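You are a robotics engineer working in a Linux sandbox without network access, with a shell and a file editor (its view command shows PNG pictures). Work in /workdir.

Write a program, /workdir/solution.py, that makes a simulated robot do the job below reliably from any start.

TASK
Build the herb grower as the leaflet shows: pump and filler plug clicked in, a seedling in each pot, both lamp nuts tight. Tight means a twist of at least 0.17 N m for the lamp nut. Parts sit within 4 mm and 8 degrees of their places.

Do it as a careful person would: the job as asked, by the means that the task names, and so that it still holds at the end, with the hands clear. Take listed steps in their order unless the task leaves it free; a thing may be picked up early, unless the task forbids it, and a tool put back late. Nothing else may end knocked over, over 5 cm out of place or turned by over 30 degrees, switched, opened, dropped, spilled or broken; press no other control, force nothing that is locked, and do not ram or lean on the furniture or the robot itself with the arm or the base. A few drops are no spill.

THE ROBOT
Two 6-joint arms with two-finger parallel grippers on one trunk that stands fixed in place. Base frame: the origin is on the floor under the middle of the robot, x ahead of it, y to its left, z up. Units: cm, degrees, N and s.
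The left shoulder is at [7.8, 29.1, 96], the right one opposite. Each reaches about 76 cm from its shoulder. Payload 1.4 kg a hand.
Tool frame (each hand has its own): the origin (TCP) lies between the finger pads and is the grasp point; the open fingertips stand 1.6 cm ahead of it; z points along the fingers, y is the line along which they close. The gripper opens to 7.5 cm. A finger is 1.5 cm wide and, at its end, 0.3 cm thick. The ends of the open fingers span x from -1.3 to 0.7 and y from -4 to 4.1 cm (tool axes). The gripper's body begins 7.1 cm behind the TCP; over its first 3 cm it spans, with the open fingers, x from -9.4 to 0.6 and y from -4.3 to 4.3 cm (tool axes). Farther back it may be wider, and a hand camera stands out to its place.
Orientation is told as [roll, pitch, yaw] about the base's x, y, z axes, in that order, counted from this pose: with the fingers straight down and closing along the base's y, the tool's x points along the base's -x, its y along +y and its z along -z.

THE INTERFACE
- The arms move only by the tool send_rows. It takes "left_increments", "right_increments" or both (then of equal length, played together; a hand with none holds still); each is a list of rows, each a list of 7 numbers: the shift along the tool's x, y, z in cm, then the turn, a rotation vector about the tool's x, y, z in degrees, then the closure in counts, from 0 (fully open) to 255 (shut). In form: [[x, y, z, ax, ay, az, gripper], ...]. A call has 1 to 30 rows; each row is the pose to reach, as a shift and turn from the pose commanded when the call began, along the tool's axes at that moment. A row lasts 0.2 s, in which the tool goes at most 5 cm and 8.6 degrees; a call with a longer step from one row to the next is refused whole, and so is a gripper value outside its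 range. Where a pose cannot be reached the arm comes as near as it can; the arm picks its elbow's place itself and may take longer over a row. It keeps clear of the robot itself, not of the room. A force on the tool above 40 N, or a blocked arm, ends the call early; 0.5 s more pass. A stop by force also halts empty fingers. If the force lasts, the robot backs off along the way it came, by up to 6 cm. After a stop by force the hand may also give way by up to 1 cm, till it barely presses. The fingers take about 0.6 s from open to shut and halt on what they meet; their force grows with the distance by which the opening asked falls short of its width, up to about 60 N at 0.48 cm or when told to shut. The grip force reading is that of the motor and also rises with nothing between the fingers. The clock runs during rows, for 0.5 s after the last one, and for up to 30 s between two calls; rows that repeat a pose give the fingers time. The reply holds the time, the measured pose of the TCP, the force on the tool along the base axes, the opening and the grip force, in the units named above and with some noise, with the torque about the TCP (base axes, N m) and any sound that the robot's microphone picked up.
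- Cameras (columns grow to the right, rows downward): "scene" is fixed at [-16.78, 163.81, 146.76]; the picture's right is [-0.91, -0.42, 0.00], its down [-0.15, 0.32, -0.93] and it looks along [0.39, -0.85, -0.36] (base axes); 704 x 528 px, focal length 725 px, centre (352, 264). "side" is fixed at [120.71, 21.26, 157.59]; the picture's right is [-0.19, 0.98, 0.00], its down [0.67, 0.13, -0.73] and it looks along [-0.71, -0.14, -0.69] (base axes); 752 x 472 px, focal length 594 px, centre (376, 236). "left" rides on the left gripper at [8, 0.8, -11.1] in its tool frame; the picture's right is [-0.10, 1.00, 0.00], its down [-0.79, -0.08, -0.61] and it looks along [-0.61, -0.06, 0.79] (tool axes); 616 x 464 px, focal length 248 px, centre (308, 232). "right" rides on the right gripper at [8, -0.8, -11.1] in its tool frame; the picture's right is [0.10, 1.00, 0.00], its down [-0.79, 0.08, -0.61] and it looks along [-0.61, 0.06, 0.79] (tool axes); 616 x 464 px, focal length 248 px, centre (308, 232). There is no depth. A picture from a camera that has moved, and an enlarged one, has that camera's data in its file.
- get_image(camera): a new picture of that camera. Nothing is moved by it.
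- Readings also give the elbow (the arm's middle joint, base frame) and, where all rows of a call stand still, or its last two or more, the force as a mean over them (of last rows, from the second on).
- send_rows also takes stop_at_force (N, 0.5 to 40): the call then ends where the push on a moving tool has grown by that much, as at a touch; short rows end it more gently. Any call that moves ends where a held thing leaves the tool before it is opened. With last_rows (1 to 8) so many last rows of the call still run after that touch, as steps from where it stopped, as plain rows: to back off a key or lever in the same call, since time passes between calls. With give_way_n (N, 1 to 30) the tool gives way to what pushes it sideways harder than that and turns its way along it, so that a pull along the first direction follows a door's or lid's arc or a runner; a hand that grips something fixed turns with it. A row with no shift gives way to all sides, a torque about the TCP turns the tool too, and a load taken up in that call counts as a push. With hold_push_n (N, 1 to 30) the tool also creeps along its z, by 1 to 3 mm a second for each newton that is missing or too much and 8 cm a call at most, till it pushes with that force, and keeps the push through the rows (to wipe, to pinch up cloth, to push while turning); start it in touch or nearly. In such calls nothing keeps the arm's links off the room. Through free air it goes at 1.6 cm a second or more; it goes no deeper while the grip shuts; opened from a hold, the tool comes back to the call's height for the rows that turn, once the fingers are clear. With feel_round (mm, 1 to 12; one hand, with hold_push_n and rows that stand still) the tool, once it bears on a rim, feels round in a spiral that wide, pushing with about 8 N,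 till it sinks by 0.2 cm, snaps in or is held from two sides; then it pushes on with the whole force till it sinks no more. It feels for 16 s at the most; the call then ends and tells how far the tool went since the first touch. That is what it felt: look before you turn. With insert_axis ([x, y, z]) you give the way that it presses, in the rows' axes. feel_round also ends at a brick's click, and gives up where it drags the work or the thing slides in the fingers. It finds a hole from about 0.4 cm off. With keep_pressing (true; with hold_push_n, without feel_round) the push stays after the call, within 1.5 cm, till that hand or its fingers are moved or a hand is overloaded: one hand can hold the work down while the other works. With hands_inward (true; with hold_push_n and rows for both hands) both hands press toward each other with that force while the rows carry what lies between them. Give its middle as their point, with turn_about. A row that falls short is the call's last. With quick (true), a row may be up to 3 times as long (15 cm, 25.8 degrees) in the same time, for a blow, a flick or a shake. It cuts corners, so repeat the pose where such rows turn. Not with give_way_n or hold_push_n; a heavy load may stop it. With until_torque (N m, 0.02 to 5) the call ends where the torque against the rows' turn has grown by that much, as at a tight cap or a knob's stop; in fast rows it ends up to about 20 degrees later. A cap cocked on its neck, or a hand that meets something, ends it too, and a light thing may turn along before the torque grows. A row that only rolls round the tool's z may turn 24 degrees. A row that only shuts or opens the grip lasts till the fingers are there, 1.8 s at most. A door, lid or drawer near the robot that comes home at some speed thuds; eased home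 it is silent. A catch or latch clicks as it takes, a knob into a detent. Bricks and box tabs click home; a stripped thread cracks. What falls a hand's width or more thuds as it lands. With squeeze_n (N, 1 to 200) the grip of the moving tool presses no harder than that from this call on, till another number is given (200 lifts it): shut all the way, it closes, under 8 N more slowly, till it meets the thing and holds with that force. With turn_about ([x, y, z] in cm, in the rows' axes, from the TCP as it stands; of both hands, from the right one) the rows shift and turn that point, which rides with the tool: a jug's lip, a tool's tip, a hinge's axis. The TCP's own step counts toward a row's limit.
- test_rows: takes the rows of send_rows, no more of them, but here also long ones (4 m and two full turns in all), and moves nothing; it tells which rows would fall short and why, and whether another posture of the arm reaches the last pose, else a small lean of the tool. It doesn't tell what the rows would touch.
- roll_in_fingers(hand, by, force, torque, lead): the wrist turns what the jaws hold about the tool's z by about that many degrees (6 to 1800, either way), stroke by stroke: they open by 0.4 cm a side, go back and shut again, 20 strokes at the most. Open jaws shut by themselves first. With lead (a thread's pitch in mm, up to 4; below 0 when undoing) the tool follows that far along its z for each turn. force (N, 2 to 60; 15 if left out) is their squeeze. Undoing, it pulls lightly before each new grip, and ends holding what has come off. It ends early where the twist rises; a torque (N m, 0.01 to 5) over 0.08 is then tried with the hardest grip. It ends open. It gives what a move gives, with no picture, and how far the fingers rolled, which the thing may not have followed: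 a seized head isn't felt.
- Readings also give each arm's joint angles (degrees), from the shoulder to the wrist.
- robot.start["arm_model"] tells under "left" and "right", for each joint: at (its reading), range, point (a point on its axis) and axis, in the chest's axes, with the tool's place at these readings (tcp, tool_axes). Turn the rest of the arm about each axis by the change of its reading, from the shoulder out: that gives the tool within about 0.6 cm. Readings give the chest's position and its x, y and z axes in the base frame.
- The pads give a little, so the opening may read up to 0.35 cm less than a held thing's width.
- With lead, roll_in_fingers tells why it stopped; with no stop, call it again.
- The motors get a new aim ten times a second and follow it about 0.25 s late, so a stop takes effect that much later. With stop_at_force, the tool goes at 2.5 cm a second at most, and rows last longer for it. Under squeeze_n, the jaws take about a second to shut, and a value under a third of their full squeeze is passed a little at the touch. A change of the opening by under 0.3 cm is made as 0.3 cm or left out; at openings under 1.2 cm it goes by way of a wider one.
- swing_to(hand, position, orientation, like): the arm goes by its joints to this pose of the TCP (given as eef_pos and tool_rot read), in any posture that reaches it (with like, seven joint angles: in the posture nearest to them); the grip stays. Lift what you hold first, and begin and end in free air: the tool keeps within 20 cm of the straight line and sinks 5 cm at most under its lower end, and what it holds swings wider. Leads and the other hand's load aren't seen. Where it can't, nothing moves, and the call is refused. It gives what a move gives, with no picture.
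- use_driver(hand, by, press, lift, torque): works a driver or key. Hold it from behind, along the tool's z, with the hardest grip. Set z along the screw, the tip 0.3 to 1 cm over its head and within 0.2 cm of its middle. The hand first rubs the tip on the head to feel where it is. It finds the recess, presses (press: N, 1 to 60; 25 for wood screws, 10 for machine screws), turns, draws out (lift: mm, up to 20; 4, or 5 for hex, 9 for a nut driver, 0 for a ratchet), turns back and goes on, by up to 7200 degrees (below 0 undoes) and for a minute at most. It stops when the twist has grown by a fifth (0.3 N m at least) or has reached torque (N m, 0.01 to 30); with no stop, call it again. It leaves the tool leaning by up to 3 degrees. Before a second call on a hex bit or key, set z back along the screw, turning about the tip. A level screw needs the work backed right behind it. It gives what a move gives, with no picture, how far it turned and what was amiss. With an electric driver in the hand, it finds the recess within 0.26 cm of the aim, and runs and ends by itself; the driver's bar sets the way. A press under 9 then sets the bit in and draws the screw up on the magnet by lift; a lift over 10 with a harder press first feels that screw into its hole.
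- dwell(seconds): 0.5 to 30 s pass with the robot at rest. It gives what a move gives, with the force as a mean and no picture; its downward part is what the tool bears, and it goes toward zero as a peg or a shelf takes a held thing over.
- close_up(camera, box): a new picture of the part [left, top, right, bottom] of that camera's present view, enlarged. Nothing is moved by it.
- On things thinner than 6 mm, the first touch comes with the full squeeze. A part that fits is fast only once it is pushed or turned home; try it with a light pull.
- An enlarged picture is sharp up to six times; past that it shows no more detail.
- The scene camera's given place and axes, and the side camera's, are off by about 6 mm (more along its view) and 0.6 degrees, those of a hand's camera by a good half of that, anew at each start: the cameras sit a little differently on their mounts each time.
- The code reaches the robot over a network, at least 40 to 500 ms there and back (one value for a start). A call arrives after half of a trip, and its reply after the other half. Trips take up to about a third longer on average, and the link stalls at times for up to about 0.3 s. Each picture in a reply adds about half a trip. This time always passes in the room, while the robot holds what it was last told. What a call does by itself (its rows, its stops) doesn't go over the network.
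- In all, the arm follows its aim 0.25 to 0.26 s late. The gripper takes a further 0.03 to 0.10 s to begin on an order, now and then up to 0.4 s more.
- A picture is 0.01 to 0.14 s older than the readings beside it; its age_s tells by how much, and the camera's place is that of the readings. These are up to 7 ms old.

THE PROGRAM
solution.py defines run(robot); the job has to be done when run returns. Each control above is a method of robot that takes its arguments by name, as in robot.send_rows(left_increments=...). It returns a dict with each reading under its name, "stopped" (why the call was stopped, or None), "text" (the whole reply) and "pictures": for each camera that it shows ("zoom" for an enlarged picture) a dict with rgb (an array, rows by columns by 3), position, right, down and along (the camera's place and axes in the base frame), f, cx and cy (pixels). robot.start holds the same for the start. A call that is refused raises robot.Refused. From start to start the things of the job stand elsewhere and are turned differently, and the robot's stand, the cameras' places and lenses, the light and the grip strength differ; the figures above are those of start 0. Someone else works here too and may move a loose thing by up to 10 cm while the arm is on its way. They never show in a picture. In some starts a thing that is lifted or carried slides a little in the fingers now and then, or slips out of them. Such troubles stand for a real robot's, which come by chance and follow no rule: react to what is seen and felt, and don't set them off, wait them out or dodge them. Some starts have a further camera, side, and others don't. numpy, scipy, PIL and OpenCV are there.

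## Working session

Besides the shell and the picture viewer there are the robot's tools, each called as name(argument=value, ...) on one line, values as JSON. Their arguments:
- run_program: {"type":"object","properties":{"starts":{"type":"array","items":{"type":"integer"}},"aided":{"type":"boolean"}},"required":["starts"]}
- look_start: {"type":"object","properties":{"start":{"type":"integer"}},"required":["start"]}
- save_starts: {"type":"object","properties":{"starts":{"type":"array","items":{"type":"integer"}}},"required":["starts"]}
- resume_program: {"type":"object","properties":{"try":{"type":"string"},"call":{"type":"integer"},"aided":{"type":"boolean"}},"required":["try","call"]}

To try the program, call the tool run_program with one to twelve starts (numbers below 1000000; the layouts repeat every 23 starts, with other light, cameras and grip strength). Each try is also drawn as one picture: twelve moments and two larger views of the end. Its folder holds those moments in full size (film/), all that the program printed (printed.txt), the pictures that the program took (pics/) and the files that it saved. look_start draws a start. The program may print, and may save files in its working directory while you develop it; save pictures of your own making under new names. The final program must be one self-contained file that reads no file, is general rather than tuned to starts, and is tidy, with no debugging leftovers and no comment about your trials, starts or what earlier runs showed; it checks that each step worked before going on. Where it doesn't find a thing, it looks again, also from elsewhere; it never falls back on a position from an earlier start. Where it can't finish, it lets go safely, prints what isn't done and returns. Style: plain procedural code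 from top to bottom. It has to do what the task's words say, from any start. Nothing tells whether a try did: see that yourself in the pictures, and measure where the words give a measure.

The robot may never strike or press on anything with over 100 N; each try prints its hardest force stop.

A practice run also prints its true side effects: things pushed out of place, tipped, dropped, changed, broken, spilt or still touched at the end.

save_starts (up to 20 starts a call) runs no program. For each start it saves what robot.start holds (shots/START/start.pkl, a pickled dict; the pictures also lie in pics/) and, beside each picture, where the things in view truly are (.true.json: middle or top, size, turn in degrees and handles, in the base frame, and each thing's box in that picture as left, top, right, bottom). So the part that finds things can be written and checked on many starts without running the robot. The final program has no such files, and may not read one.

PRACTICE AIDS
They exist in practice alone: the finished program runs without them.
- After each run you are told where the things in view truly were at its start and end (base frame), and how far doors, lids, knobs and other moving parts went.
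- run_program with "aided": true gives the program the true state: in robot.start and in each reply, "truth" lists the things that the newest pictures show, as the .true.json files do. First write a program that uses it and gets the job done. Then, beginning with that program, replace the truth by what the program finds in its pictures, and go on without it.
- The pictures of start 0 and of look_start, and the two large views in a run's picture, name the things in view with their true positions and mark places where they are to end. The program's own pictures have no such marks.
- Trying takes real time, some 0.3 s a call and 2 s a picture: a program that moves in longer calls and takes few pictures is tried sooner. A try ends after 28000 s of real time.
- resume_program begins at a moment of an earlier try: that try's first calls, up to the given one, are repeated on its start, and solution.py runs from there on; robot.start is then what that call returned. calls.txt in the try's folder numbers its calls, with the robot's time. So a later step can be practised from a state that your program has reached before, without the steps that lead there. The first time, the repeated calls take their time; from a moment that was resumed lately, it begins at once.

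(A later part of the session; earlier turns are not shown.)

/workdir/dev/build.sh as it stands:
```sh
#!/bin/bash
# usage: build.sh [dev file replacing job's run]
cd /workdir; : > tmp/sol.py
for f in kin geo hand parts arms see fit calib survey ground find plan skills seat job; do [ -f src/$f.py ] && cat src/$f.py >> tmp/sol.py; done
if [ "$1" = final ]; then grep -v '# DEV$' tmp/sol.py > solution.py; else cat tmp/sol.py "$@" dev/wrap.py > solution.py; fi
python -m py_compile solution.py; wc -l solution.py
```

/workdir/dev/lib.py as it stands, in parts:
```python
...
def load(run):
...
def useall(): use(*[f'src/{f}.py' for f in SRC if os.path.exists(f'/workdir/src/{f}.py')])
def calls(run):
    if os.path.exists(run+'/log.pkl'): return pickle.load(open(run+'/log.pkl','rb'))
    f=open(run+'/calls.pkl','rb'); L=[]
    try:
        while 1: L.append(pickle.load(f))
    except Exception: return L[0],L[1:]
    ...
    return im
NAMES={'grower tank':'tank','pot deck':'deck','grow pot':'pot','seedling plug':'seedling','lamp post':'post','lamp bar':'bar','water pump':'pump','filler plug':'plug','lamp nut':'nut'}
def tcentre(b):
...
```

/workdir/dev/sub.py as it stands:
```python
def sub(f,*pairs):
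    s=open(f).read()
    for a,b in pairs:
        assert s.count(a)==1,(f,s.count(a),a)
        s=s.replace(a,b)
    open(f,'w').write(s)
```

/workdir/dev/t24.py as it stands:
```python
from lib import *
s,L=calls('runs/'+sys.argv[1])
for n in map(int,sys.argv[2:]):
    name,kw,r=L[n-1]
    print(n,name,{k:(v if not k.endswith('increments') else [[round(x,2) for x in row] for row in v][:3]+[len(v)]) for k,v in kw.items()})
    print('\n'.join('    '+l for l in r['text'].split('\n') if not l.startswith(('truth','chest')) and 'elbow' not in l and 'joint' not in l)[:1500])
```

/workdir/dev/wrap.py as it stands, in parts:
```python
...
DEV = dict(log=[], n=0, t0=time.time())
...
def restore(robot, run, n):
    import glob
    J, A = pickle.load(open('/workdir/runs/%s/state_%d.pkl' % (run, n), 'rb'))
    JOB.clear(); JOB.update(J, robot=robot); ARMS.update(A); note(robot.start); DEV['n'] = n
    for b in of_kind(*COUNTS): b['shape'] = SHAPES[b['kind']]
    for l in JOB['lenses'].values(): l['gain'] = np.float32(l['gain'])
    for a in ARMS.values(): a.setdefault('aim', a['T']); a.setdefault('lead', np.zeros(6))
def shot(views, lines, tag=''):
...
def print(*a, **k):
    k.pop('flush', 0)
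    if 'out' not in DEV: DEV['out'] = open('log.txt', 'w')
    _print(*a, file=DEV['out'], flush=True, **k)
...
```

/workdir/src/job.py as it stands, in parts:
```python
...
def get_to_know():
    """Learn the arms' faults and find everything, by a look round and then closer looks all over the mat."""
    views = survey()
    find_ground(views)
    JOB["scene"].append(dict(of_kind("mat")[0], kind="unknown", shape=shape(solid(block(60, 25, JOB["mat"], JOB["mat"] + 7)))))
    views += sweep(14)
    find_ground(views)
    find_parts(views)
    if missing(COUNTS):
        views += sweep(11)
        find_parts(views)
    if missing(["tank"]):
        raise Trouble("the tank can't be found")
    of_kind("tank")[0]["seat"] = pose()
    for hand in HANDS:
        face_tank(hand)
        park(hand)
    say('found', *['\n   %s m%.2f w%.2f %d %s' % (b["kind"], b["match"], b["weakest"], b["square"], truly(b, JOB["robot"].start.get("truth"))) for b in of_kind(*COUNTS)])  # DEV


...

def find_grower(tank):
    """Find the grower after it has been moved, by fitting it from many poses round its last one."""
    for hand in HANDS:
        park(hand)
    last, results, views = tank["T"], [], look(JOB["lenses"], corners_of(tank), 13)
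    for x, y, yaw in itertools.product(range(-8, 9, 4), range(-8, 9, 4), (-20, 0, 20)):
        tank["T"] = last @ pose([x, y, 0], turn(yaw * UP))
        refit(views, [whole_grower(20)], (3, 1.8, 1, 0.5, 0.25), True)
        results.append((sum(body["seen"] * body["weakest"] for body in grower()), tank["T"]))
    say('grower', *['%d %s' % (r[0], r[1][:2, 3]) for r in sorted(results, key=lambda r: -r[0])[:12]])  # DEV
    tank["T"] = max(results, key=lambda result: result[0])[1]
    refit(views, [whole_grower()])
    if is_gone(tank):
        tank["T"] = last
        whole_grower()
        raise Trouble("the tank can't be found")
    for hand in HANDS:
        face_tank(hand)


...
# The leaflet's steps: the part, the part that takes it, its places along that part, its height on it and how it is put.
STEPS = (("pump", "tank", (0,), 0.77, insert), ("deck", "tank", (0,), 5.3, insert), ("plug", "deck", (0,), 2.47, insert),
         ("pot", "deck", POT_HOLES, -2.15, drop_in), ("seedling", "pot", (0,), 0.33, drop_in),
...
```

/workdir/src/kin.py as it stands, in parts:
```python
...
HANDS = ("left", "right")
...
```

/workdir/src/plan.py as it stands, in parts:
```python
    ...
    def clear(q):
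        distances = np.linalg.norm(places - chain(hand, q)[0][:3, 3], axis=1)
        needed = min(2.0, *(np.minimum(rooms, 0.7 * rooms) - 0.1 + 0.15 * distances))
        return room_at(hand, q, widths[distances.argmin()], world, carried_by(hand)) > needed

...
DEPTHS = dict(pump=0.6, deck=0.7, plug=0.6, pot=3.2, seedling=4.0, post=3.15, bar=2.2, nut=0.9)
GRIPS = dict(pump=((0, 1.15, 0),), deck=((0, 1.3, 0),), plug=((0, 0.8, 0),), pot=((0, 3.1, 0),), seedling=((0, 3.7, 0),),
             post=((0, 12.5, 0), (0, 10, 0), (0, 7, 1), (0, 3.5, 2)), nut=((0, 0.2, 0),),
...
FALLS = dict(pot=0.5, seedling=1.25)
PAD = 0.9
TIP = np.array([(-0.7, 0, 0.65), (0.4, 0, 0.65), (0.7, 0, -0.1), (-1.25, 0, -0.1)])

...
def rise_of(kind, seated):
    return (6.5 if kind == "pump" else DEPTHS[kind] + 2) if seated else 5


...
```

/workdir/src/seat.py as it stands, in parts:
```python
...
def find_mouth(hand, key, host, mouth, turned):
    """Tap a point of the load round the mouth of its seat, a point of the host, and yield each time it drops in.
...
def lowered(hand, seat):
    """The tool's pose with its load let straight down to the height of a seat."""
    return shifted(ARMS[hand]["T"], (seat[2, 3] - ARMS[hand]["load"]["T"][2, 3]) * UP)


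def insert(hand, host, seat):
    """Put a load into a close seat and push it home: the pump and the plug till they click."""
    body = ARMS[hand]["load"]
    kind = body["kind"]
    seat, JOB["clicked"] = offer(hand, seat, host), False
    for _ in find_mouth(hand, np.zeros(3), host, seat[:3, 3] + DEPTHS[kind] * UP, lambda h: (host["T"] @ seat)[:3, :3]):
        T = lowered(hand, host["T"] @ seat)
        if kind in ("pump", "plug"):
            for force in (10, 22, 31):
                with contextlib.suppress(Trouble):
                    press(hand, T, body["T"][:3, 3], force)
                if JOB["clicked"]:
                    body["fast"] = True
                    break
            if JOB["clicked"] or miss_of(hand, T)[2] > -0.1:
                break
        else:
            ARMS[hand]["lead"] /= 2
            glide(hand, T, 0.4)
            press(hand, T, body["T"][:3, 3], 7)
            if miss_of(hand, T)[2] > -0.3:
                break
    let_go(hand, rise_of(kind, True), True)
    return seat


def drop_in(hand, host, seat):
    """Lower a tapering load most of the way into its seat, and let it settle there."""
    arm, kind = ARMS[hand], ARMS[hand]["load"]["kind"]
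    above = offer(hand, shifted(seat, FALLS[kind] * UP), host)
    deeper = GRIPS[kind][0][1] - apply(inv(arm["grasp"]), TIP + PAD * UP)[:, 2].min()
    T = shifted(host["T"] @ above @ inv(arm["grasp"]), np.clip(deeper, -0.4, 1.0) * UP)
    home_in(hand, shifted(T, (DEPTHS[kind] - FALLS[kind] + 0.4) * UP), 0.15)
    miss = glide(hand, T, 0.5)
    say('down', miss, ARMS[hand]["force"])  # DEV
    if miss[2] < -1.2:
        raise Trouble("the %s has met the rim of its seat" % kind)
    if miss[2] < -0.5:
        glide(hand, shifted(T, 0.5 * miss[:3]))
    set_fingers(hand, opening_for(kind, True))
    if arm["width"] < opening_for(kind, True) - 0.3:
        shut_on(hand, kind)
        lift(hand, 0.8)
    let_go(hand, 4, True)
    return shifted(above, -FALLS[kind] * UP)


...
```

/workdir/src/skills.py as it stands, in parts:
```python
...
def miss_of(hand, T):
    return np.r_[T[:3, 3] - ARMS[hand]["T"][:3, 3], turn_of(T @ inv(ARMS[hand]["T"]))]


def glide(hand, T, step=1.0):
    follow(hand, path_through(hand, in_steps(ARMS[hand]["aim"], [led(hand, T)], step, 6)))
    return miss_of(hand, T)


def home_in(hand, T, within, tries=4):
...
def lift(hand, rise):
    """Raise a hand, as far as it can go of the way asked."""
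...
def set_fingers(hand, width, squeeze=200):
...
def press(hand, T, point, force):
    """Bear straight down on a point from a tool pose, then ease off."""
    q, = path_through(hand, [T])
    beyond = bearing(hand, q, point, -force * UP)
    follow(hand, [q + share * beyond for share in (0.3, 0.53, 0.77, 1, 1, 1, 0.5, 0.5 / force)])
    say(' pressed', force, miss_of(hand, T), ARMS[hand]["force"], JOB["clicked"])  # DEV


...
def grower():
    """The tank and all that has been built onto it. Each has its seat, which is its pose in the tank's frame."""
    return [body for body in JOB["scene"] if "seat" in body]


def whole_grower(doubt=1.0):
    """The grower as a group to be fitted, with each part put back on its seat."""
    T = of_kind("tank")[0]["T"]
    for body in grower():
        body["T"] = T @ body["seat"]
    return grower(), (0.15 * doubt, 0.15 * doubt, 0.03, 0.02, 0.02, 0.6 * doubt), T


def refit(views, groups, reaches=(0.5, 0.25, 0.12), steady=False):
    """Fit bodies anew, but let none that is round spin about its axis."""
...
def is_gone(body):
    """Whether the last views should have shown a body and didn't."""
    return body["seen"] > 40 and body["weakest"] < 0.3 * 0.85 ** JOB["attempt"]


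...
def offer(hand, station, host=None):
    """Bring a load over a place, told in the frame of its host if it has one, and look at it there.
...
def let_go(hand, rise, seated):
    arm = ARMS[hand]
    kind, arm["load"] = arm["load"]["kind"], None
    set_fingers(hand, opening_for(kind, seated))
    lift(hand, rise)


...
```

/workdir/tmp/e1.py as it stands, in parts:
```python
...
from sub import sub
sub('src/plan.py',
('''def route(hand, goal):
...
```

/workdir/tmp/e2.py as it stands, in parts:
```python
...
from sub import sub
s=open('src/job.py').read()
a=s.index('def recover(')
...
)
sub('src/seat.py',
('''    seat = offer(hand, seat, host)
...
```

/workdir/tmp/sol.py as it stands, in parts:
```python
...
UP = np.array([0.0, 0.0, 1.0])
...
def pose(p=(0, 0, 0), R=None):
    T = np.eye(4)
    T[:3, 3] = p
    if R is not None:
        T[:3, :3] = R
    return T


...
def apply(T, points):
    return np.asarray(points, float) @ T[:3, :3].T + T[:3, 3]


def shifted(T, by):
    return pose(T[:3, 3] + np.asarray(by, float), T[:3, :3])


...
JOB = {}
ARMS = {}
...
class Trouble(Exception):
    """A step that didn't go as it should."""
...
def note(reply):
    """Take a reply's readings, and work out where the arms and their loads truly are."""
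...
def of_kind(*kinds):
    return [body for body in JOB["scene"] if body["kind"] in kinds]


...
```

```bash
cd /workdir && grep -c "pressed 31" runs/038_start*/log.txt; awk '/holding plug/{f=1} f' runs/038_start10/log.txt | grep -v "^      " | cut -c1-220 | head -120
```

```text
runs/038_start0/log.txt:0
runs/038_start1/log.txt:6
runs/038_start10/log.txt:0
runs/038_start11/log.txt:0
runs/038_start12/log.txt:0
runs/038_start2/log.txt:0
runs/038_start3/log.txt:0
runs/038_start5/log.txt:0
runs/038_start6/log.txt:4
runs/038_start7/log.txt:0
runs/038_start8/log.txt:0
runs/038_start9/log.txt:0
[152 282s] kept holding plug
[155 287s]   slip? held 0.79 best 0.81 (0.11313140358403, 2.7680566137490676)
[155 287s]   refit plug n216 m0.89 w0.94 err [ 0.01  0.03 -0.06] tilt 1.1/0 | deck n834 m0.96 w0.86 err [-0.05  0.03 -0.04] tilt 0.0/0 |
[159 292s]   slip? held 0.75 best 0.75 (0.11769111691158626, 2.4945442098688364)
[159 292s]   refit plug n228 m0.91 w0.82 err [ 0.02 -0.1  -0.12] tilt 0.2/1 | deck n746 m0.96 w0.76 err [-0.06 -0.06  0.  ] tilt 0.0/0 |
[161 298s]  peck [ 0.43 -0.25] touch [ 0.36 -0.22  0.09] landed [ 0.31 -0.22 -0.02] [-2.7  2.1  1.8]
[163 302s]  peck [0. 0.] touch [-0.06 -0.03  0.09] landed [-0.18 -0.01 -0.47] [-5.9  1.9  0.3]
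[164 304s]  pressed 10 [-0.    0.02 -0.1  -0.08  0.11  0.1 ] [ 5.  -1.9  0.9] False
    #165 heard: snap
[165 307s]  pressed 22 [-0.07 -0.07  0.08 -0.34  0.04 -0.1 ] [-6.  3. -1.] True
[166 308s]    fingers 3.7 0.0 [-1.12  0.76 -0.14]
[169 309s]   refit plug n294 m0.73 w0.76 err [ 0.04 -0.01 -0.15] tilt 0.5/0 | tank n132 m0.45 w0.32 err [-0.04  0.02 -0.09] tilt 0.0/0 |
[169 309s] seat plug [ 0.01 -0.03 -0.03] [ 0.14  0.42 -0.04]
[169 309s] kept STEP pot
[169 309s] take pot left 18.79 [41.67 52.48 76.98] tilt 0 tool [ 0.24  0.24 -0.94] rest False
[171 326s]   refit pot n231 m1.00 w0.88 err [ 0.03 -0.11 -0.02] tilt 0.1/0 |
[172 328s]    home [-0.12  0.01 -0.25 -0.12  0.4   0.13] [-0.6 -1.   0.3]
[173 329s]    home [-0.15 -0.02 -0.27 -0.12  0.39  0.06] [0.4 0.4 1.1]
[174 330s]    home [-0.01  0.05  0.03  0.02  0.13 -0.07] [-3.5 -2.4  1.1]
[175 332s]    fingers 4.48 9.7 [0.78 0.22 0.58]
[176 333s]    fingers 4.48 10.1 [ 0.29 -0.01  1.38]
[177 335s] kept holding pot
[180 341s]   slip? held 0.87 best 0.00 (0.0, 0.0)
[180 341s]   refit pot n255 m0.92 w0.90 err [ 0.04  0.08 -0.17] tilt 0.6/0 | deck n803 m0.99 w0.98 err [ 0.08  0.05 -0.09] tilt 0.0/0 |
[181 344s]    home [ 0.01 -0.06  0.11 -0.26 -0.11  0.13] [ 1.7 -1.2  0.5]
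[182 346s] down [ 0.04 -0.   -0.15 -0.11  0.1   0.21] [-0.1  0.6 -1. ]
[183 348s]    fingers 5.38 0.1 [-2.72  1.7  -0.46]
[186 349s]   refit pot n296 m0.93 w0.78 err [ 0.07  0.06 -0.11] tilt 0.2/0 | tank n352 m0.46 w0.59 err [ 0.09  0.07 -0.13] tilt 0.0/0 |
[186 349s] seat pot [ 0.06 -0.05  0.03] [-0.08 -0.17  0.05]
[186 349s] kept STEP pot
[186 349s] take pot left 18.41 [35.7  34.78 76.07] tilt 0 tool [ 0.09 -0.15 -0.98] rest False
[188 364s]   refit pot n205 m1.00 w0.81 err [ 0.04 -0.09 -0.03] tilt 0.0/0 |
[189 366s]    home [-0.11  0.01 -0.18 -0.27  0.    0.08] [-0.1 -1.5 -0.2]
[190 368s]    home [-0.01  0.04 -0.23 -0.22 -0.08  0.  ] [-0.4 -0.4  0.7]
[191 368s]    home [-0.07  0.03 -0.05 -0.02  0.14  0.08] [ 2.2  1.  -0.9]
[192 371s]    fingers 4.48 11.4 [-0.21 -0.54  0.36]
[193 372s]    fingers 4.48 11.2 [-0.47  0.14  0.37]
[194 374s] kept holding pot
[198 384s]   slip? held 0.78 best 0.77 (0.1680932515636884, 1.0044367254681559)
[198 384s]   refit pot n191 m0.84 w0.69 err [ 0.03  0.16 -0.14] tilt 0.7/0 | deck n726 m0.95 w0.92 err [ 0.02  0.07 -0.09] tilt 0.0/0 |
[199 387s]    home [ 0.01 -0.14  0.37  0.13 -0.62 -0.03] [-0.3  0.8 -0.1]
[200 388s]    home [ 0.04  0.02  0.05  0.06 -0.14  0.24] [-2.9  1.9 -0.7]
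[201 390s] down [-0.02  0.13 -0.48  0.34  0.45  0.13] [ 2.4 -1.9  0.2]
[203 392s]    fingers 5.38 0.0 [-2.97  2.01  0.06]
[206 394s]   refit pot n286 m0.99 w0.98 err [-0.02  0.06 -0.11] tilt 0.5/0 | tank n236 m0.51 w0.39 err [-0.01  0.07 -0.13] tilt 0.0/0 |
[206 394s] seat pot [ 0.14 -0.04  0.03] [ 0.46 -0.04 -0.06]
[206 394s] kept STEP pot
[206 394s] take pot left 17.93 [51.25 44.38 76.97] tilt 0 tool [ 0.06  0.06 -1.  ] rest False
[208 408s]   refit pot n200 m1.00 w0.83 err [-0.02 -0.03 -0.03] tilt 0.1/0 |
[209 410s]    home [-0.16 -0.04 -0.35 -0.42  0.2   0.22] [3.5 0.7 0. ]
[210 410s]    home [ 0.03  0.08  0.01  0.   -0.07 -0.02] [1.1 0.2 0.8]
[211 412s]    home [-0.    0.02 -0.17 -0.06  0.15  0.05] [-0.3  0.2  0. ]
[212 413s]    home [-0.05  0.03 -0.09 -0.06  0.15  0.06] [-3.3 -0.1  0.9]
[213 415s]    fingers 4.54 13.9 [-1.58 -0.71 -0.06]
[214 416s]    fingers 4.54 13.7 [-1.38 -0.58 -0.01]
[215 418s] kept holding pot
[218 421s]   slip? held 0.84 best 0.00 (0.0, 2.4148365394514667e-06)
[218 421s]   refit pot n204 m0.90 w0.83 err [ 0.08  0.14 -0.21] tilt 0.4/0 | deck n645 m0.97 w0.93 err [ 0.08  0.08 -0.11] tilt 0.0/0 |
[219 424s]    home [-0.08  0.09 -0.12  0.33 -0.15  0.27] [-3.3  0.7  0.3]
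[220 426s] down [-0.17  0.04 -0.3   0.3   0.13 -0.15] [ 3.8 -1.6 -0.5]
[222 428s]    fingers 5.32 0.0 [ 0.53 -0.24  1.81]
[225 430s]   refit pot n242 m0.93 w0.63 err [ 0.04  0.09 -0.14] tilt 0.3/0 | tank n70 m0.93 w0.86 err [ 0.02  0.18 -0.16] tilt 0.0/0 |
[225 430s] seat pot [ 0.07 -0.14  0.03] [-0.08  0.25 -0.01]
[225 430s] kept STEP pot
[225 430s] take pot left 17.88 [53.95 34.89 76.96] tilt 0 tool [ 0.07  0.05 -1.  ] rest False
[227 437s]   refit pot n200 m1.00 w0.83 err [-0.   -0.11 -0.04] tilt 0.1/0 |
[228 439s]    home [-0.07 -0.02 -0.34 -0.24  0.46 -0.1 ] [1.2 0.4 0.2]
[229 440s]    home [-0.02 -0.05 -0.02 -0.16 -0.11 -0.14] [-5.6 -0.5 -0.3]
[230 441s]    home [-0.1  -0.06 -0.2  -0.16 -0.06 -0.06] [0.8 0.8 0.4]
[231 442s]    home [ 0.03 -0.05  0.12 -0.14 -0.27 -0.14] [ 1.8 -0.1 -0.5]
[232 444s]    fingers 4.56 7.4 [-0.68 -0.11 -0.2 ]
[233 445s]    fingers 4.56 7.6 [-1.91 -0.07  0.01]
[234 447s] kept holding pot
[237 451s]   slip? held 0.81 best 0.00 (0.0, 2.4148365394514667e-06)
[237 451s]   refit pot n197 m0.86 w0.75 err [ 0.01  0.01 -0.19] tilt 0.3/0 | deck n633 m0.91 w0.98 err [-0.01 -0.03 -0.05] tilt 0.0/0 |
[238 454s]    home [ 0.01 -0.28  0.25 -0.1  -0.29 -0.27] [ 3.  -0.8  0.4]
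[239 455s]    home [ 0.05 -0.08  0.17 -0.12 -0.31  0.03] [-0.4 -0.9 -0.1]
[240 457s] down [-0.19  0.05 -0.55 -0.01  0.57  0.09] [ 1.9 -0.8 -0.6]
[242 459s]    fingers 5.36 0.1 [ 1.2  -0.14  1.09]
[245 461s]   refit pot n253 m0.97 w0.95 err [-0.06 -0.09 -0.07] tilt 0.5/0 | tank n216 m0.56 w0.42 err [-0.07 -0.02 -0.07] tilt 0.0/0 |
[245 461s] seat pot [-0.08  0.07  0.01] [-0.41 -0.23  0.02]
[245 461s] kept STEP seedling
[245 461s] take seedling left 19.96 [49.59 -9.18 78.17] tilt 0 tool [ 0.29 -0.41 -0.87] rest False
[247 474s]   refit seedling n188 m0.79 w0.53 err [-0.06  0.08 -0.03] tilt 0.2/0 |
[248 476s]    home [-0.18 -0.05 -0.4  -0.11  0.44 -0.16] [ 4.9 -4.4  0. ]
[249 476s]    home [ 0.03 -0.    0.11 -0.11  0.12 -0.18] [ 3.6 -3.7  0.3]
[250 478s]    home [ 0.01  0.   -0.16  0.11 -0.01  0.03] [-2.6  2.5  1.2]
[251 479s]    home [-0.01 -0.05 -0.04 -0.06 -0.12  0.01] [-0.2 -0.2  0.4]
[252 481s]    fingers 2.71 2.5 [ 1.09 -0.5   0.41]
[253 483s] kept holding seedling
[256 488s]   slip? held 0.68 best 0.71 (0.22445046736668736, 0.5957387690487298)
[256 488s]   refit seedling n157 m0.72 w0.76 err [ 0.01 -0.08 -0.03] tilt 0.6/1 | pot n159 m0.97 w0.96 err [-0.07 -0.2  -0.05] tilt 0.0/0 |
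[257 491s]    home [-0.09 -0.03 -0.39  0.19  0.47 -0.14] [0.3 0.  0.6]
[258 492s]    home [-0.01 -0.06 -0.05  0.18 -0.05 -0.1 ] [ 1.1 -0.8 -0.1]
[259 494s] down [ 0.01 -0.01 -0.09 -0.11 -0.07  0.15] [ 0.6  0.4 -0.7]
[260 495s]    fingers 3.74 0.1 [0.81 0.02 0.21]
[263 497s]   refit seedling n130 m0.80 w0.87 err [ 0.01 -0.1  -0.04] tilt 0.6/0 | tank n214 m0.51 w0.44 err [-0.06 -0.12 -0.01] tilt 0.0/0 |
[263 497s] seat seedling [0.07 0.11 0.05] [0.52 0.27 0.05]
[263 497s] kept STEP seedling
[263 497s] take seedling left 21.41 [56.   -8.52 78.17] tilt 0 tool [ 0.61 -0.21 -0.77] rest False
[265 508s]   refit seedling n184 m0.98 w0.86 err [-0.03  0.11 -0.03] tilt 0.1/0 |
[266 509s]    home [ 0.08  0.12 -0.35  0.05  0.3   0.47] [ 4.8 -3.2  0. ]
[267 510s]    home [-0.    0.04 -0.18  0.22  0.29  0.16] [ 1.2 -1.1  0.1]
[268 512s]    home [-0.04  0.05 -0.25  0.09 -0.14 -0.08] [-6.5  5.2  0.2]
[269 513s]    home [-0.08  0.01 -0.03  0.09 -0.14 -0.13] [ 0.9 -1.3  0.7]
[270 515s]    fingers 2.9 3.6 [ 0.86 -1.05  0.  ]
[271 516s]    fingers 2.9 3.5 [ 0.85 -1.2   0.12]
[272 517s] kept holding seedling
[275 522s]   slip? held 0.83 best 0.00 (0.0, 2.699869328381916e-06)
[275 522s]   refit seedling n150 m0.88 w0.93 err [-0.07 -0.13 -0.02] tilt 0.9/2 | pot n131 m0.97 w0.84 err [-0.06 -0.05 -0.04] tilt 0.0/0 |
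[276 524s]    home [-0.01 -0.   -0.31  0.18 -0.11 -0.16] [3.  0.8 0.2]
[277 526s]    home [ 0.   -0.09 -0.01  0.01  0.18  0.07] [ 0.2 -0.2  0.1]
[278 528s] down [-0.17 -0.06 -0.21  0.06  0.56  0.14] [-0.9  0.1  0.4]
[279 529s]    fingers 3.7 0.2 [-0.98  0.23  0.28]
[282 530s]   refit seedling n114 m0.96 w0.93 err [-0.03 -0.05 -0.08] tilt 0.9/0 | tank n133 m0.32 w0.31 err [-0.08 -0.08 -0.06] tilt 0.1/0 |
[282 530s] seat seedling [-0.06 -0.01  0.05] [-0.69 -0.56 -0.02]
[282 530s] kept STEP seedling
[282 530s] take seedling left 24.59 [ 33.77 -21.01  75.48] tilt 79 tool [ 0.28 -0.22 -0.94] rest False
[284 541s]   refit seedling n178 m0.97 w0.74 err [-0.07 -0.02 -0.02] tilt 80.2/80 |
[285 543s]    home [-0.06  0.03 -0.39  0.39 -0.1   0.11] [ 0.2  1.  -0.2]
```

```bash
cd /workdir && awk '/take plug/{f=1} /STEP pot/{f=0} f' runs/038_start1/log.txt | grep -v -E "^      |home|pressed (10|22)|slip" | cut -c1-190 | head -70
```

```text
[192 324s] take plug left 19.25 [50.23 42.46 75.66] tilt 0 tool [ 0. -0. -1.] rest False
[194 333s]   refit plug n220 m0.83 w0.66 err [ 0.05 -0.17 -0.14] tilt 0.1/0 |
[199 338s]    fingers 2.79 54.1 [0.51 0.58 0.81]
[200 339s]    fingers 2.79 53.4 [0.18 0.38 1.1 ]
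[201 341s] kept holding plug
[205 350s]   refit plug n199 m0.89 w0.93 err [ 0.12  0.04 -0.03] tilt 0.9/0 | deck n800 m0.98 w0.93 err [ 0.11 -0.05 -0.03] tilt 0.0/0 |
[209 354s]   refit plug n214 m0.93 w0.89 err [ 0.11  0.07 -0.08] tilt 0.4/1 | deck n660 m0.97 w0.91 err [ 0.11  0.   -0.06] tilt 0.0/0 |
[211 359s]  peck [ 0.36 -0.35] touch [ 0.41 -0.37  0.02] landed [ 0.4  -0.43  0.01] [ 0.9 -1.3  4.6]
[213 363s]  peck [0. 0.] touch [-0.01 -0.08 -0.23] landed [-0.01  0.03 -0.47] [-5.1  2.9  2.2]
[216 371s]  pressed 31 [ 0.05  0.18 -0.18 -0.36  0.07  0.34] [ 4.3 -2.5  0.1] False
[218 374s]  peck [-0.04 -0.03] touch [ 0.   -0.22  0.03] landed [-0.11 -0.12 -0.43] [-3.9  2.5 -0.5]
[221 382s]  pressed 31 [-0.06 -0.08 -0.2  -0.08  0.05 -0.06] [1.6 0.  0.5] False
[223 386s]  peck [0.01 0.07] touch [-0.04  0.17  0.02] landed [-0.04  0.13  0.04] [ 2.4 -1.   4.5]
[225 390s]  peck [ 0.05 -0.07] touch [ 0.06  0.04 -0.17] landed [ 0.09  0.16 -0.45] [-4.8  2.7  1.5]
[228 397s]  pressed 31 [-0.01 -0.01 -0.29  0.07  0.33  0.14] [1.1 0.1 0.6] False
[231 399s]   refit plug n216 m0.94 w0.91 err [ 0.14  0.04 -0.12] tilt 0.1/1 | deck n698 m0.97 w0.89 err [ 0.1  -0.02 -0.07] tilt 0.0/0 |
[233 404s]  peck [ 0.35 -0.35] touch [ 0.44 -0.38  0.2 ] landed [ 0.56 -0.5   0.01] [ 2.9 -1.3  4.6]
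[235 408s]  peck [-0.  0.] touch [-0.04 -0.03 -0.24] landed [-0.04  0.02 -0.47] [ 0.8 -0.5  1.9]
[238 415s]  pressed 31 [ 0.09 -0.05 -0.14 -0.42  0.28  0.15] [-0.2 -0.4  0.6] False
[240 419s]  peck [0.09 0.06] touch [0.1  0.11 0.08] landed [ 0.15 -0.12 -0.04] [-2.2  2.3  3.6]
[242 423s]  peck [-0.03 -0.12] touch [0.11 0.07 0.2 ] landed [-0.09 -0.13 -0.4 ] [ 5.5 -2.4  2.8]
[245 431s]  pressed 31 [-0.05 -0.16 -0.25 -0.43  0.14  0.05] [ 1.1 -0.6  0.9] False
[247 434s]  peck [-0.06  0.12] touch [-0.1  -0.07 -0.1 ] landed [-0.09  0.06 -0.46] [-3.6  3.   1.5]
[250 442s]  pressed 31 [-0.02 -0.02 -0.1  -0.14  0.27  0.08] [ 3.7 -2.5  1.1] False
[251 443s]    fingers 3.69 0.1 [ 1.54 -0.94  0.65]
[254 444s]   refit plug n310 m0.83 w0.94 err [ 0.13  0.09 -0.17] tilt 0.9/0 | tank n182 m0.73 w0.66 err [ 0.03  0.   -0.15] tilt 0.0/0 |
[254 444s] seat plug [-0.01  0.05  0.11] [-0.84  0.27 -0.01]
```

```bash
cd /workdir && cat > tmp/q.py <<'E'
import sys; sys.path.insert(0,'dev')
from lib import *
for run in sys.argv[1:]:
    s,L=calls('runs/'+run); last={}
    print(run)
    for i,(n,k,r) in enumerate(L):
        if 'heard' in r['text']: print('  #',i+1,[l for l in r['text'].split('\n') if 'heard' in l])
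        for t in r.get('truth') or []:
            if t['name'] in('filler plug','water pump') and (t['name'] not in last or np.abs(np.subtract(last[t['name']],t['centre'])).max()>0.05):
                last[t['name']]=t['centre']; print('  ',i+1,t['name'],t['centre'],t['tilt'])
E
python tmp/q.py 038_start1 038_start2; grep -h FINAL runs/038_start*/log.txt | grep -o -E "plug \[[^]]*\]" | tr '\n' ' '; python dev/t24.py 038_start1 216 | cut -c1-1500
```

```text
038_start1
   1 water pump [59.4, 57.7, 75.3] 92
   1 filler plug [50.2, 42.5, 75.8] 0
   82 water pump [59.5, 57.7, 75.3] 92
   84 water pump [58.5, 57.2, 79.3] 93
   85 water pump [50.7, 29.2, 80.8] 92
   86 water pump [50.8, 29.2, 80.8] 92
   88 water pump [50.9, 29.0, 77.2] 93
   89 water pump [50.9, 29.0, 76.2] 93
   90 water pump [50.8, 28.9, 76.2] 92
   98 water pump [50.9, 28.9, 76.2] 92
   99 water pump [50.8, 28.9, 76.2] 92
   100 water pump [50.5, 28.9, 80.6] 92
   101 water pump [42.4, 6.0, 82.0] 1
   103 water pump [42.4, 5.9, 77.7] 1
   104 water pump [42.4, 5.9, 77.2] 0
   105 water pump [42.4, 5.9, 77.1] 0
   114 water pump [42.3, 5.9, 77.2] 0
   116 water pump [42.2, 6.0, 81.6] 1
   117 water pump [51.8, 7.4, 84.5] 1
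   120 water pump [52.0, 7.5, 80.4] 0
   121 water pump [52.0, 7.8, 79.0] 0
   124 water pump [51.4, 7.8, 78.6] 0
   125 water pump [51.5, 7.8, 78.6] 0
   126 water pump [52.0, 7.5, 78.6] 0
   127 water pump [52.0, 7.5, 78.0] 1
   128 water pump [52.0, 7.4, 78.0] 1
  # 129 ['heard: snap']
   129 water pump [52.0, 7.5, 77.9] 0
   201 filler plug [50.1, 42.5, 80.2] 1
   202 filler plug [52.6, 13.7, 86.2] 1
   203 filler plug [51.8, 7.6, 86.3] 0
   206 filler plug [51.8, 7.3, 86.0] 1
   207 filler plug [51.8, 7.6, 84.3] 1
   210 filler plug [52.3, 7.2, 84.2] 1
   212 filler plug [51.9, 7.4, 83.9] 1
   213 filler plug [51.9, 7.4, 83.7] 1
   214 filler plug [51.9, 7.5, 83.8] 1
   215 filler plug [51.9, 7.5, 83.7] 1
   216 filler plug [51.9, 7.4, 83.8] 1
   217 filler plug [51.9, 7.3, 84.2] 1
   218 filler plug [51.9, 7.4, 83.8] 1
   219 filler plug [51.9, 7.4, 83.7] 1
   220 filler plug [52.0, 7.4, 84.0] 1
   221 filler plug [51.9, 7.4, 83.8] 1
   222 filler plug [51.9, 7.8, 84.2] 1
   224 filler plug [52.0, 7.6, 84.0] 1
   225 filler plug [52.0, 7.6, 83.7] 1
   228 filler plug [52.0, 7.5, 83.9] 1
   229 filler plug [51.9, 7.5, 84.6] 1
   232 filler plug [52.4, 7.1, 84.4] 1
   233 filler plug [52.5, 7.1, 84.2] 1
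   234 filler plug [51.9, 7.5, 83.9] 1
   235 filler plug [51.9, 7.5, 83.7] 1
   236 filler plug [52.0, 7.5, 83.8] 1
   237 filler plug [52.0, 7.5, 83.7] 1
   238 filler plug [51.9, 7.6, 83.7] 0
   239 filler plug [52.0, 7.6, 84.3] 1
   240 filler plug [52.2, 7.5, 84.2] 1
   241 filler plug [52.0, 7.5, 84.3] 1
   242 filler plug [51.9, 7.5, 83.7] 1
   245 filler plug [51.9, 7.5, 83.9] 1
   246 filler plug [51.9, 7.5, 84.1] 1
   247 filler plug [51.9, 7.5, 83.7] 1
   249 filler plug [51.9, 7.5, 84.1] 1
   250 filler plug [51.9, 7.5, 83.7] 1
   271 filler plug [52.0, 7.5, 83.7] 0
038_start2
   1 water pump [44.5, 52.2, 75.3] 92
   1 filler plug [44.2, 40.3, 75.8] 0
   84 water pump [44.5, 52.1, 75.3] 92
   86 water pump [44.4, 52.0, 79.7] 93
   87 water pump [47.9, 45.9, 80.7] 92
   89 water pump [48.2, 46.0, 81.4] 87
   91 water pump [48.1, 46.1, 77.4] 87
   92 water pump [48.2, 46.1, 77.2] 87
   93 water pump [48.1, 46.2, 76.4] 87
   94 water pump [48.0, 46.1, 76.2] 92
   103 water pump [48.1, 46.1, 76.2] 92
   105 water pump [47.8, 46.0, 80.6] 92
   106 water pump [47.3, 44.5, 82.1] 1
   108 water pump [47.3, 44.5, 77.8] 1
   109 water pump [47.5, 44.7, 77.8] 1
   110 water pump [47.6, 44.7, 77.2] 1
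   111 water pump [47.6, 44.7, 77.1] 0
   120 water pump [47.5, 44.7, 77.2] 0
   122 water pump [47.3, 44.6, 81.6] 1
   123 water pump [51.8, 7.5, 84.6] 0
   126 water pump [51.9, 7.2, 80.4] 1
   127 water pump [52.0, 7.5, 78.9] 1
   128 water pump [52.0, 7.6, 78.8] 1
   130 water pump [52.2, 7.2, 78.6] 2
   132 water pump [51.9, 7.4, 78.5] 2
   133 water pump [52.0, 7.5, 78.0] 2
   134 water pump [52.0, 7.5, 78.1] 2
  # 135 ['heard: snap']
   135 water pump [52.1, 7.5, 77.9] 1
   136 water pump [52.0, 7.5, 77.9] 0
   170 filler plug [44.4, 40.4, 75.8] 1
   172 filler plug [44.2, 40.3, 80.4] 1
   173 filler plug [50.4, 19.7, 86.1] 5
   174 filler plug [52.0, 7.8, 86.2] 0
   177 filler plug [51.9, 7.7, 85.6] 0
   178 filler plug [52.0, 7.6, 84.8] 0
   179 filler plug [52.0, 7.6, 84.7] 0
   181 filler plug [52.4, 7.1, 84.2] 0
   183 filler plug [51.9, 7.4, 84.1] 1
   184 filler plug [51.9, 7.4, 83.7] 0
  # 186 ['heard: snap']
   186 filler plug [51.9, 7.4, 83.8] 0
   187 filler plug [51.9, 7.4, 83.6] 0
plug [0.  0.  8.7] plug [0.  0.  8.8] plug [ 0.1 -0.1  8.7] plug [-0.1  0.   8.7] plug [ 0.1 -0.1  8.7] plug [ 0.1 -0.1  8.7] plug [0.1 0.  8.7] plug [ 0.1 -0.1  8.7] plug [-34.7 -11.2   0.9] plug [ 0.  -0.1  8.7] plug [ 0.  -0.1  8.7] plug [ 0.1 -0.1  8.7] 216 send_rows {'left_increments': [[-1.08, -1.56, 3.56, 4.7, -3.59, -0.14, 192], [-1.99, -2.96, 6.23, 8.38, -6.39, -0.38, 192], [-2.99, -4.56, 8.84, 12.22, -9.31, -0.77, 192], 10]}
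    time: 370.7
    left_eef_pos: [52.11, 6.93, 85.17]
    left_tool_rot: [0.4, 0.0, -137.7]
    left_ft_force: [4.3, -2.5, 0.1]
    left_moment: [0.05, 0.01, 0.05]
    left_grip_width: 2.79
    left_grip_force: 52.8
    right_eef_pos: [32.96, -35.84, 111.22]
    right_tool_rot: [-40.9, -46.6, 93.1]
    right_ft_force: [-0.3, 0.2, 0.0]
    right_moment: [0.02, -0.01, -0.02]
    right_grip_width: 7.5
    right_grip_force: 0.1
```

```bash
cd /workdir && cat > tmp/q.py <<'E'
import sys; sys.path.insert(0,'dev')
from lib import *
useall()
for kind,name in (('plug','filler plug'),('pump','water pump')):
 for run in sys.argv[1:]:
    s,L=calls('runs/'+run); log=open('runs/%s/log.txt'%run).read().split('\n')
    for i,l in enumerate(log):
        if 'kept holding '+kind in l:
            n=int(l[1:].split()[0]); J,A=pickle.load(open('runs/%s/state_%d.pkl'%(run,n),'rb'))
            JOB.clear(); JOB.update(J); ARMS.update(A); hand=[h for h in HANDS if ARMS[h]['load']][0]
            P=[x for x in log[i:] if 'pressed' in x][:2]
            if not P: continue
            m=int(P[0][1:].split()[0])
            out=[]
            for k in (m-1,m,m+1):
                note(L[k-1][2]); t=[t for t in L[k-1][2].get('truth') or [] if t['name']==name]
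                if t: out.append('z%.1f tips on part %.2f'%(t[0]['centre'][2],apply(ARMS[hand]['T'],TIP+[0,0,PAD])[:,2].min()-t[0]['centre'][2]+SHAPES[kind]['middle'][2]))
            print(kind,run,hand,'tool z',ARMS[hand]['T'][:3,2],ARMS[hand]['q'].round(),out,P[1].split()[-1], L[m][2][hand+'_grip_force'])
E
OMP_NUM_THREADS=1 python tmp/q.py 038_start{0,1,2,3,5,7,8,9,10,11,12}
```

```text
plug 038_start0 left tool z [-0.01  0.   -1.  ] [-26.  54.  55.  70.  -0. -97.] ['z83.7 tips on part 0.72', 'z83.8 tips on part 0.63', 'z83.6 tips on part 0.70'] True 59.5
plug 038_start1 left tool z [ 0.   -0.01 -1.  ] [ -31.   59.   47.   74.    0. -106.] ['z83.7 tips on part 0.33', 'z83.8 tips on part 0.42', 'z83.7 tips on part 0.41'] False 52.6
plug 038_start2 left tool z [ 0.06  0.06 -1.  ] [ -33.   57.   49.   72.    4. -103.] ['z83.7 tips on part 0.67', 'z83.7 tips on part 0.74', 'z83.8 tips on part 0.68'] True 55.9
plug 038_start3 left tool z [ 0.35 -0.35 -0.87] [-28.  58.  49.  43.  -6. -12.] ['z83.8 tips on part 0.59', 'z83.8 tips on part 0.60', 'z83.6 tips on part 0.71'] True 56.6
plug 038_start5 left tool z [ 0.01  0.   -1.  ] [ 26.  30.  97.  56.  -4. -22.] ['z83.8 tips on part 0.70', 'z83.7 tips on part 0.73', 'z83.6 tips on part 0.71'] True 53.8
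plug 038_start7 left tool z [ 0.01  0.01 -1.  ] [-10.  51.  59.  66.  -0.  72.] ['z83.8 tips on part 0.45', 'z83.7 tips on part 0.58', 'z83.7 tips on part 0.56'] True 56.4
plug 038_start8 left tool z [-0.   -0.02 -1.  ] [-10.  56.  51.  73.   0.  71.] ['z83.8 tips on part 0.59', 'z83.8 tips on part 0.60', 'z83.6 tips on part 0.69'] True 58.5
plug 038_start9 left tool z [ 0.01  0.02 -1.  ] [-10.  55.  53.  72.  -2.  67.] ['z83.8 tips on part 0.77', 'z83.8 tips on part 0.82', 'z83.6 tips on part 0.80'] True 55.7
plug 038_start10 left tool z [-0.01  0.   -1.  ] [-26.  60.  45.  80.  -1. -96.] ['z83.8 tips on part 0.51', 'z83.8 tips on part 0.58', 'z83.6 tips on part 0.60'] True 55.8
plug 038_start11 left tool z [ 0.03  0.02 -1.  ] [ -32.   54.   55.   66.    0. -106.] ['z83.8 tips on part 0.55', 'z83.8 tips on part 0.57', 'z83.8 tips on part 0.51'] True 50.5
plug 038_start12 left tool z [-0.  0. -1.] [ -32.   59.   45.   76.    1. -102.] ['z83.7 tips on part 0.59', 'z83.8 tips on part 0.54', 'z83.6 tips on part 0.71'] True 48.2
pump 038_start0 left tool z [ 0.08  0.08 -0.99] [-19.  61.  56.  59.   6.  61.] ['z78.0 tips on part 0.87', 'z78.0 tips on part 0.86', 'z77.9 tips on part 0.91'] True 48.9
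pump 038_start1 left tool z [-0.03 -0.07 -1.  ] [-20.  65.  51.  64.  -4.  93.] ['z78.0 tips on part 0.74', 'z78.0 tips on part 0.79', 'z77.9 tips on part 0.80'] True 46.5
pump 038_start2 left tool z [-0.07 -0.09 -0.99] [-28.  69.  41.  71.  -7. -92.] ['z78.0 tips on part 0.88', 'z78.1 tips on part 0.99', 'z77.9 tips on part 0.97'] True 49.3
pump 038_start3 left tool z [ 0.38 -0.21 -0.9 ] [-30.  66.  47.  39.   3.   3.] ['z78.0 tips on part 0.95', 'z78.0 tips on part 1.06', 'z77.9 tips on part 1.01'] True 45.5
pump 038_start5 left tool z [-0.16  0.07 -0.98] [ 20.  42.  98.  52.   3. -46.] ['z78.2 tips on part 0.87', 'z78.0 tips on part 0.95', 'z77.9 tips on part 0.94'] True 46.0
pump 038_start7 left tool z [ 0.18 -0.19 -0.97] [-15.  49.  80.  36.  -9. -28.] ['z78.0 tips on part 0.72', 'z78.0 tips on part 0.86', 'z77.9 tips on part 0.80'] True 47.8
pump 038_start8 left tool z [ 0.07 -0.08 -0.99] [-17.  61.  57.  58.  -2. -27.] ['z78.0 tips on part 0.90', 'z78.0 tips on part 0.88', 'z77.9 tips on part 0.87'] True 53.3
pump 038_start9 left tool z [ 0.06 -0.06 -1.  ] [-16.  61.  57.  57.  -5. -32.] ['z78.0 tips on part 0.77', 'z78.0 tips on part 0.79', 'z77.9 tips on part 0.72'] True 47.1
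pump 038_start10 left tool z [ 0.07  0.07 -1.  ] [-18.  66.  46.  69.   4.  61.] ['z78.0 tips on part 0.98', 'z78.0 tips on part 1.02', 'z77.9 tips on part 1.04'] True 56.1
pump 038_start11 left tool z [ 0.13 -0.12 -0.98] [-27.  62.  54.  50.  -4. -21.] ['z78.0 tips on part 0.78', 'z78.0 tips on part 0.74', 'z77.9 tips on part 0.77'] True 44.3
pump 038_start12 left tool z [-0.09 -0.1  -0.99] [-29.  68.  42.  71.  -7. -90.] ['z78.0 tips on part 0.89', 'z78.0 tips on part 0.95', 'z78.0 tips on part 0.89'] True 44.8
```

```bash
cd /workdir && cat > tmp/e3.py <<'E'
import sys; sys.path.insert(0,'dev')
from sub import sub
s=open('src/seat.py').read()
a=s.index('def insert('); b=s.index('def drop_in(')
s=s[:a]+'''def entries(hand, host, seat):
    """Yield the tool's pose with its load right down, each time the load's foot has been got into its seat."""
    mouth = seat[:3, 3] + DEPTHS[ARMS[hand]["load"]["kind"]] * UP
    for _ in find_mouth(hand, np.zeros(3), host, mouth, lambda h: (host["T"] @ seat)[:3, :3]):
        yield lowered(hand, host["T"] @ seat)


def insert(hand, host, seat):
    """Put a load into a close seat and push it down."""
    body, seat = ARMS[hand]["load"], offer(hand, seat, host)
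    for T in entries(hand, host, seat):
        ARMS[hand]["lead"] /= 2
        glide(hand, T, 0.4)
        press(hand, T, body["T"][:3, 3], 7)
        if miss_of(hand, T)[2] > -0.3:
            break
    let_go(hand, rise_of(body["kind"], True), True)
    return seat


def clicks(hand, T, point):
    """Press ever harder on a point from a tool pose, and tell whether a click has been heard."""
    for force in (12, 22, 32):
        with contextlib.suppress(Trouble):
            press(hand, T, point, force)
        if JOB["clicked"]:
            return True
    return False


def snap_in(hand, host, seat):
    """Put the pump or the plug into its seat and press till it clicks: as it is held, or else with the fingertips on its top."""
    arm, body = ARMS[hand], ARMS[hand]["load"]
    kind, seat, JOB["clicked"] = body["kind"], offer(hand, seat, host), False
    for T in itertools.islice(entries(hand, host, seat), 2):
        if DEV.get('soft'): continue  # DEV
        if clicks(hand, T, body["T"][:3, 3]):
            break
    let_go(hand, rise_of(kind, True), True)
    if not JOB["clicked"]:
        set_fingers(hand, 1.3)
        top, tips = apply(host["T"] @ seat, TOPS[kind] * UP), apply(arm["T"], TIP + PAD * UP)
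        T = shifted(arm["T"], top - [*tips[:2, :2].mean(0), tips[:, 2].min()])
        home_in(hand, shifted(T, 0.9 * UP), 0.12)
        glide(hand, T, 0.3)
        clicks(hand, T, top)
        lift(hand, 4)
    if not JOB["clicked"]:
        body["square"] = False
        raise Trouble("the %s doesn't click in" % kind)
    body["fast"] = True
    return seat


'''+s[b:]
open('src/seat.py','w').write(s)
sub('src/plan.py',('pump=((0, 1.15, 0),)','pump=((0, 1.35, 0),)'),('plug=((0, 0.8, 0),)','plug=((0, 1.05, 0),)'),
('PAD = 0.9\n','TOPS = dict(pump=3.95, plug=1.8)\nPAD = 0.9\n'))
sub('src/job.py',('0.77, insert','0.77, snap_in'),('2.47, insert','2.47, snap_in'),
('''    refit(views, [whole_grower()])
    if is_gone(tank):
        tank["T"] = last''','''    refit(views, [whole_grower()])
    if has_moved():
        tank["T"] = last'''),
('''    if is_gone(tank):
        find_grower(tank)
        return
    for body in [body for body in grower() if is_gone(body) and "fast" not in body]:''','''    if has_moved():
        find_grower(tank)
        return
    for body in [body for body in grower() if is_gone(body) and "fast" not in body]:'''),
('''def find_grower(tank):''','''def has_moved():
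    """Whether the last views missed the plainest part of the grower: the deck once that is on, else the tank."""
    return is_gone(next(body for body in of_kind("deck") + of_kind("tank") if "seat" in body))


def find_grower(tank):'''),
('''    of_kind("tank")[0]["seat"] = pose()''','''    of_kind("tank")[0].update(seat=pose(), fast=True)'''),
)
sub('dev/wrap.py',("    for a in ARMS.values(): a.setdefault(","    for b in of_kind('tank', 'pump', 'plug', 'nut'):\n        if b.get('done') or b['kind'] == 'tank': b['fast'] = True\n    for a in ARMS.values(): a.setdefault("))
E
python tmp/e3.py; cat > dev/y1.py <<'E'
_r2 = run
def run(robot):
    DEV['soft'] = abs(robot.start['truth'][0]['centre'][0] + sum(robot.start['left_eef_pos'])) * 100 % 4 < 1
    _r2(robot)
E
dev/build.sh dev/y1.py; cat > dev/rep.sh <<'E'
#!/bin/bash
# summary of runs
for d in /workdir/runs/$1_start*; do echo "== $(basename $d) $(tail -1 $d/printed.txt | cut -c1-200) $(grep END $d/log.txt)"; grep -E "TROUBLE|looked|Traceback|Error|thud|crack|grower|REFUSED|STOP|Not done" $d/log.txt | cut -c1-${2:-170} | head -${3:-14}; done
E
chmod +x dev/rep.sh; python -m pyflakes solution.py 2>/dev/null | head
```

```text
2447 solution.py
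```

```bash
cd /workdir && tail -22 dev/mock.py | cut -c1-260; OMP_NUM_THREADS=1 timeout 400 python dev/mock.py 4 0 > tmp/mock.out 2>&1; tail -5 tmp/mock.out; grep -E "TROUBLE|WATCH|seat |Error|take" runs/mock4/log.txt | cut -c1-200 | head -30
```

```text
    def close_up(s,camera,box,name='zoom'):
        L=JOB['lenses'][camera]; z=616/(box[2]-box[0]); f=L['f']*z; c=(L['centre']+.5-box[:2])*z
        a=s.A[camera]; C=chain(camera,s.true(camera,a['read']))[0]@ARMS[camera]['mount']@seat_of(camera); R=a['read']@ARMS[camera]['mount']
        u,v=np.meshgrid(np.arange(.5,616,2),np.arange(.5,464,2)); rays=rays_of(dict(f=f,centre=c-.5,eye=dict(T=C)),np.c_[u.ravel(),v.ravel()])
        d,who,col=cast(C[:3,3],rays,s.W+[b for h in HANDS for b in arm_bodies(h,s.true(h,s.A[h]['read']),s.A[h]['w'])])
        X=(rays*d[:,None]).reshape(232,308,3); n=unit(np.cross(np.gradient(X,axis=0),np.gradient(X,axis=1))); sh=cv2.medianBlur(np.float32(.8+n@[.1,.07,.2]),3)
        im=cv2.resize(RGB[col].reshape(232,308,3)*sh[...,None],(616,464))
        return s.reply(pics={name:dict(rgb=np.uint8(im.clip(0,255)),position=R[:3,3],right=R[:3,0],down=R[:3,1],along=R[:3,2],f=f,cx=c[0],cy=c[1])})
    def get_image(s,camera): return s.close_up(camera,np.array([0,0,616,464]),camera)
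n=int(sys.argv[1]); R=Mock(n,float(sys.argv[2])); skip=sys.argv[3:]
os.makedirs('runs/mock%d'%n,exist_ok=True); os.chdir('runs/mock%d'%n); os.system('rm -f *')
def resumed(robot):
    JOB['robot']=robot; DEV['replay']=True
    for b in of_kind(*COUNTS): b['square']=True
    of_kind('tank')[0]['seat']=pose()
    for h in HANDS: face_tank(h)
    for kind,hk,xs,z,_ in STEPS:
        if not skip or kind==skip[0]: break
        for (host,x),b in zip(itertools.product(of_kind(hk),xs),of_kind(kind)):
            b.update(T=host['T']@pose([x,0,z]),seat=host['seat']@pose([x,0,z]),done=1); R.W[[o is b for o in JOB['scene']].index(True)].update(T=b['T'],fixed=1)
    globals().update(begin=lambda r: 0, get_to_know=lambda: 0)
run(R)
real 66 s, cpu 67 s, 249 MB
[2 1s] WATCH tank 1032 0.79 0.87 |
[2 1s] take pump left 51.51 [47.2  54.7  75.41] tilt 91 tool [-0.02  0.03 -1.  ] rest [41.73 56.56 75.48]
[18 25s] take pump left 35.48 [40.3  54.95 75.41] tilt 91 tool [ 0.51  0.59 -0.62] rest [40.33 55.76 74.  ]
[33 46s] take pump left 18.13 [40.35 55.73 76.24] tilt 0 tool [-0.01  0.09 -1.  ] rest False
[111 180s] TROUBLE the pump doesn't go into its seat
[115 182s] WATCH tank 1306 0.76 0.76 |
[184 297s] TROUBLE the pump doesn't go into its seat
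[188 299s] WATCH tank 1308 0.76 0.76 |
[195 311s] take pump left 18.54 [43.3   4.89 77.13] tilt 0 tool [ 0.26 -0.04 -0.97] rest False
[272 436s] TROUBLE the pump doesn't go into its seat
[276 437s] WATCH tank 1421 0.75 0.79 |
[345 554s] TROUBLE the pump doesn't go into its seat
[349 556s] WATCH tank 1293 0.81 0.80 |
[356 565s] take pump left 18.27 [42.52 15.21 77.13] tilt 0 tool [ 0.01  0.08 -1.  ] rest False
[433 694s] TROUBLE the pump doesn't go into its seat
[437 696s] WATCH tank 1101 0.76 0.74 |
[506 811s] TROUBLE the pump doesn't go into its seat
[510 813s] WATCH tank 1099 0.76 0.74 |
[518 827s] take pump left 18.16 [42.14  8.32 77.13] tilt 0 tool [ 0.02  0.08 -1.  ] rest False
[595 953s] TROUBLE the pump doesn't go into its seat
[599 955s] WATCH tank 1261 0.74 0.75 |
[668 1071s] TROUBLE the pump doesn't go into its seat
```

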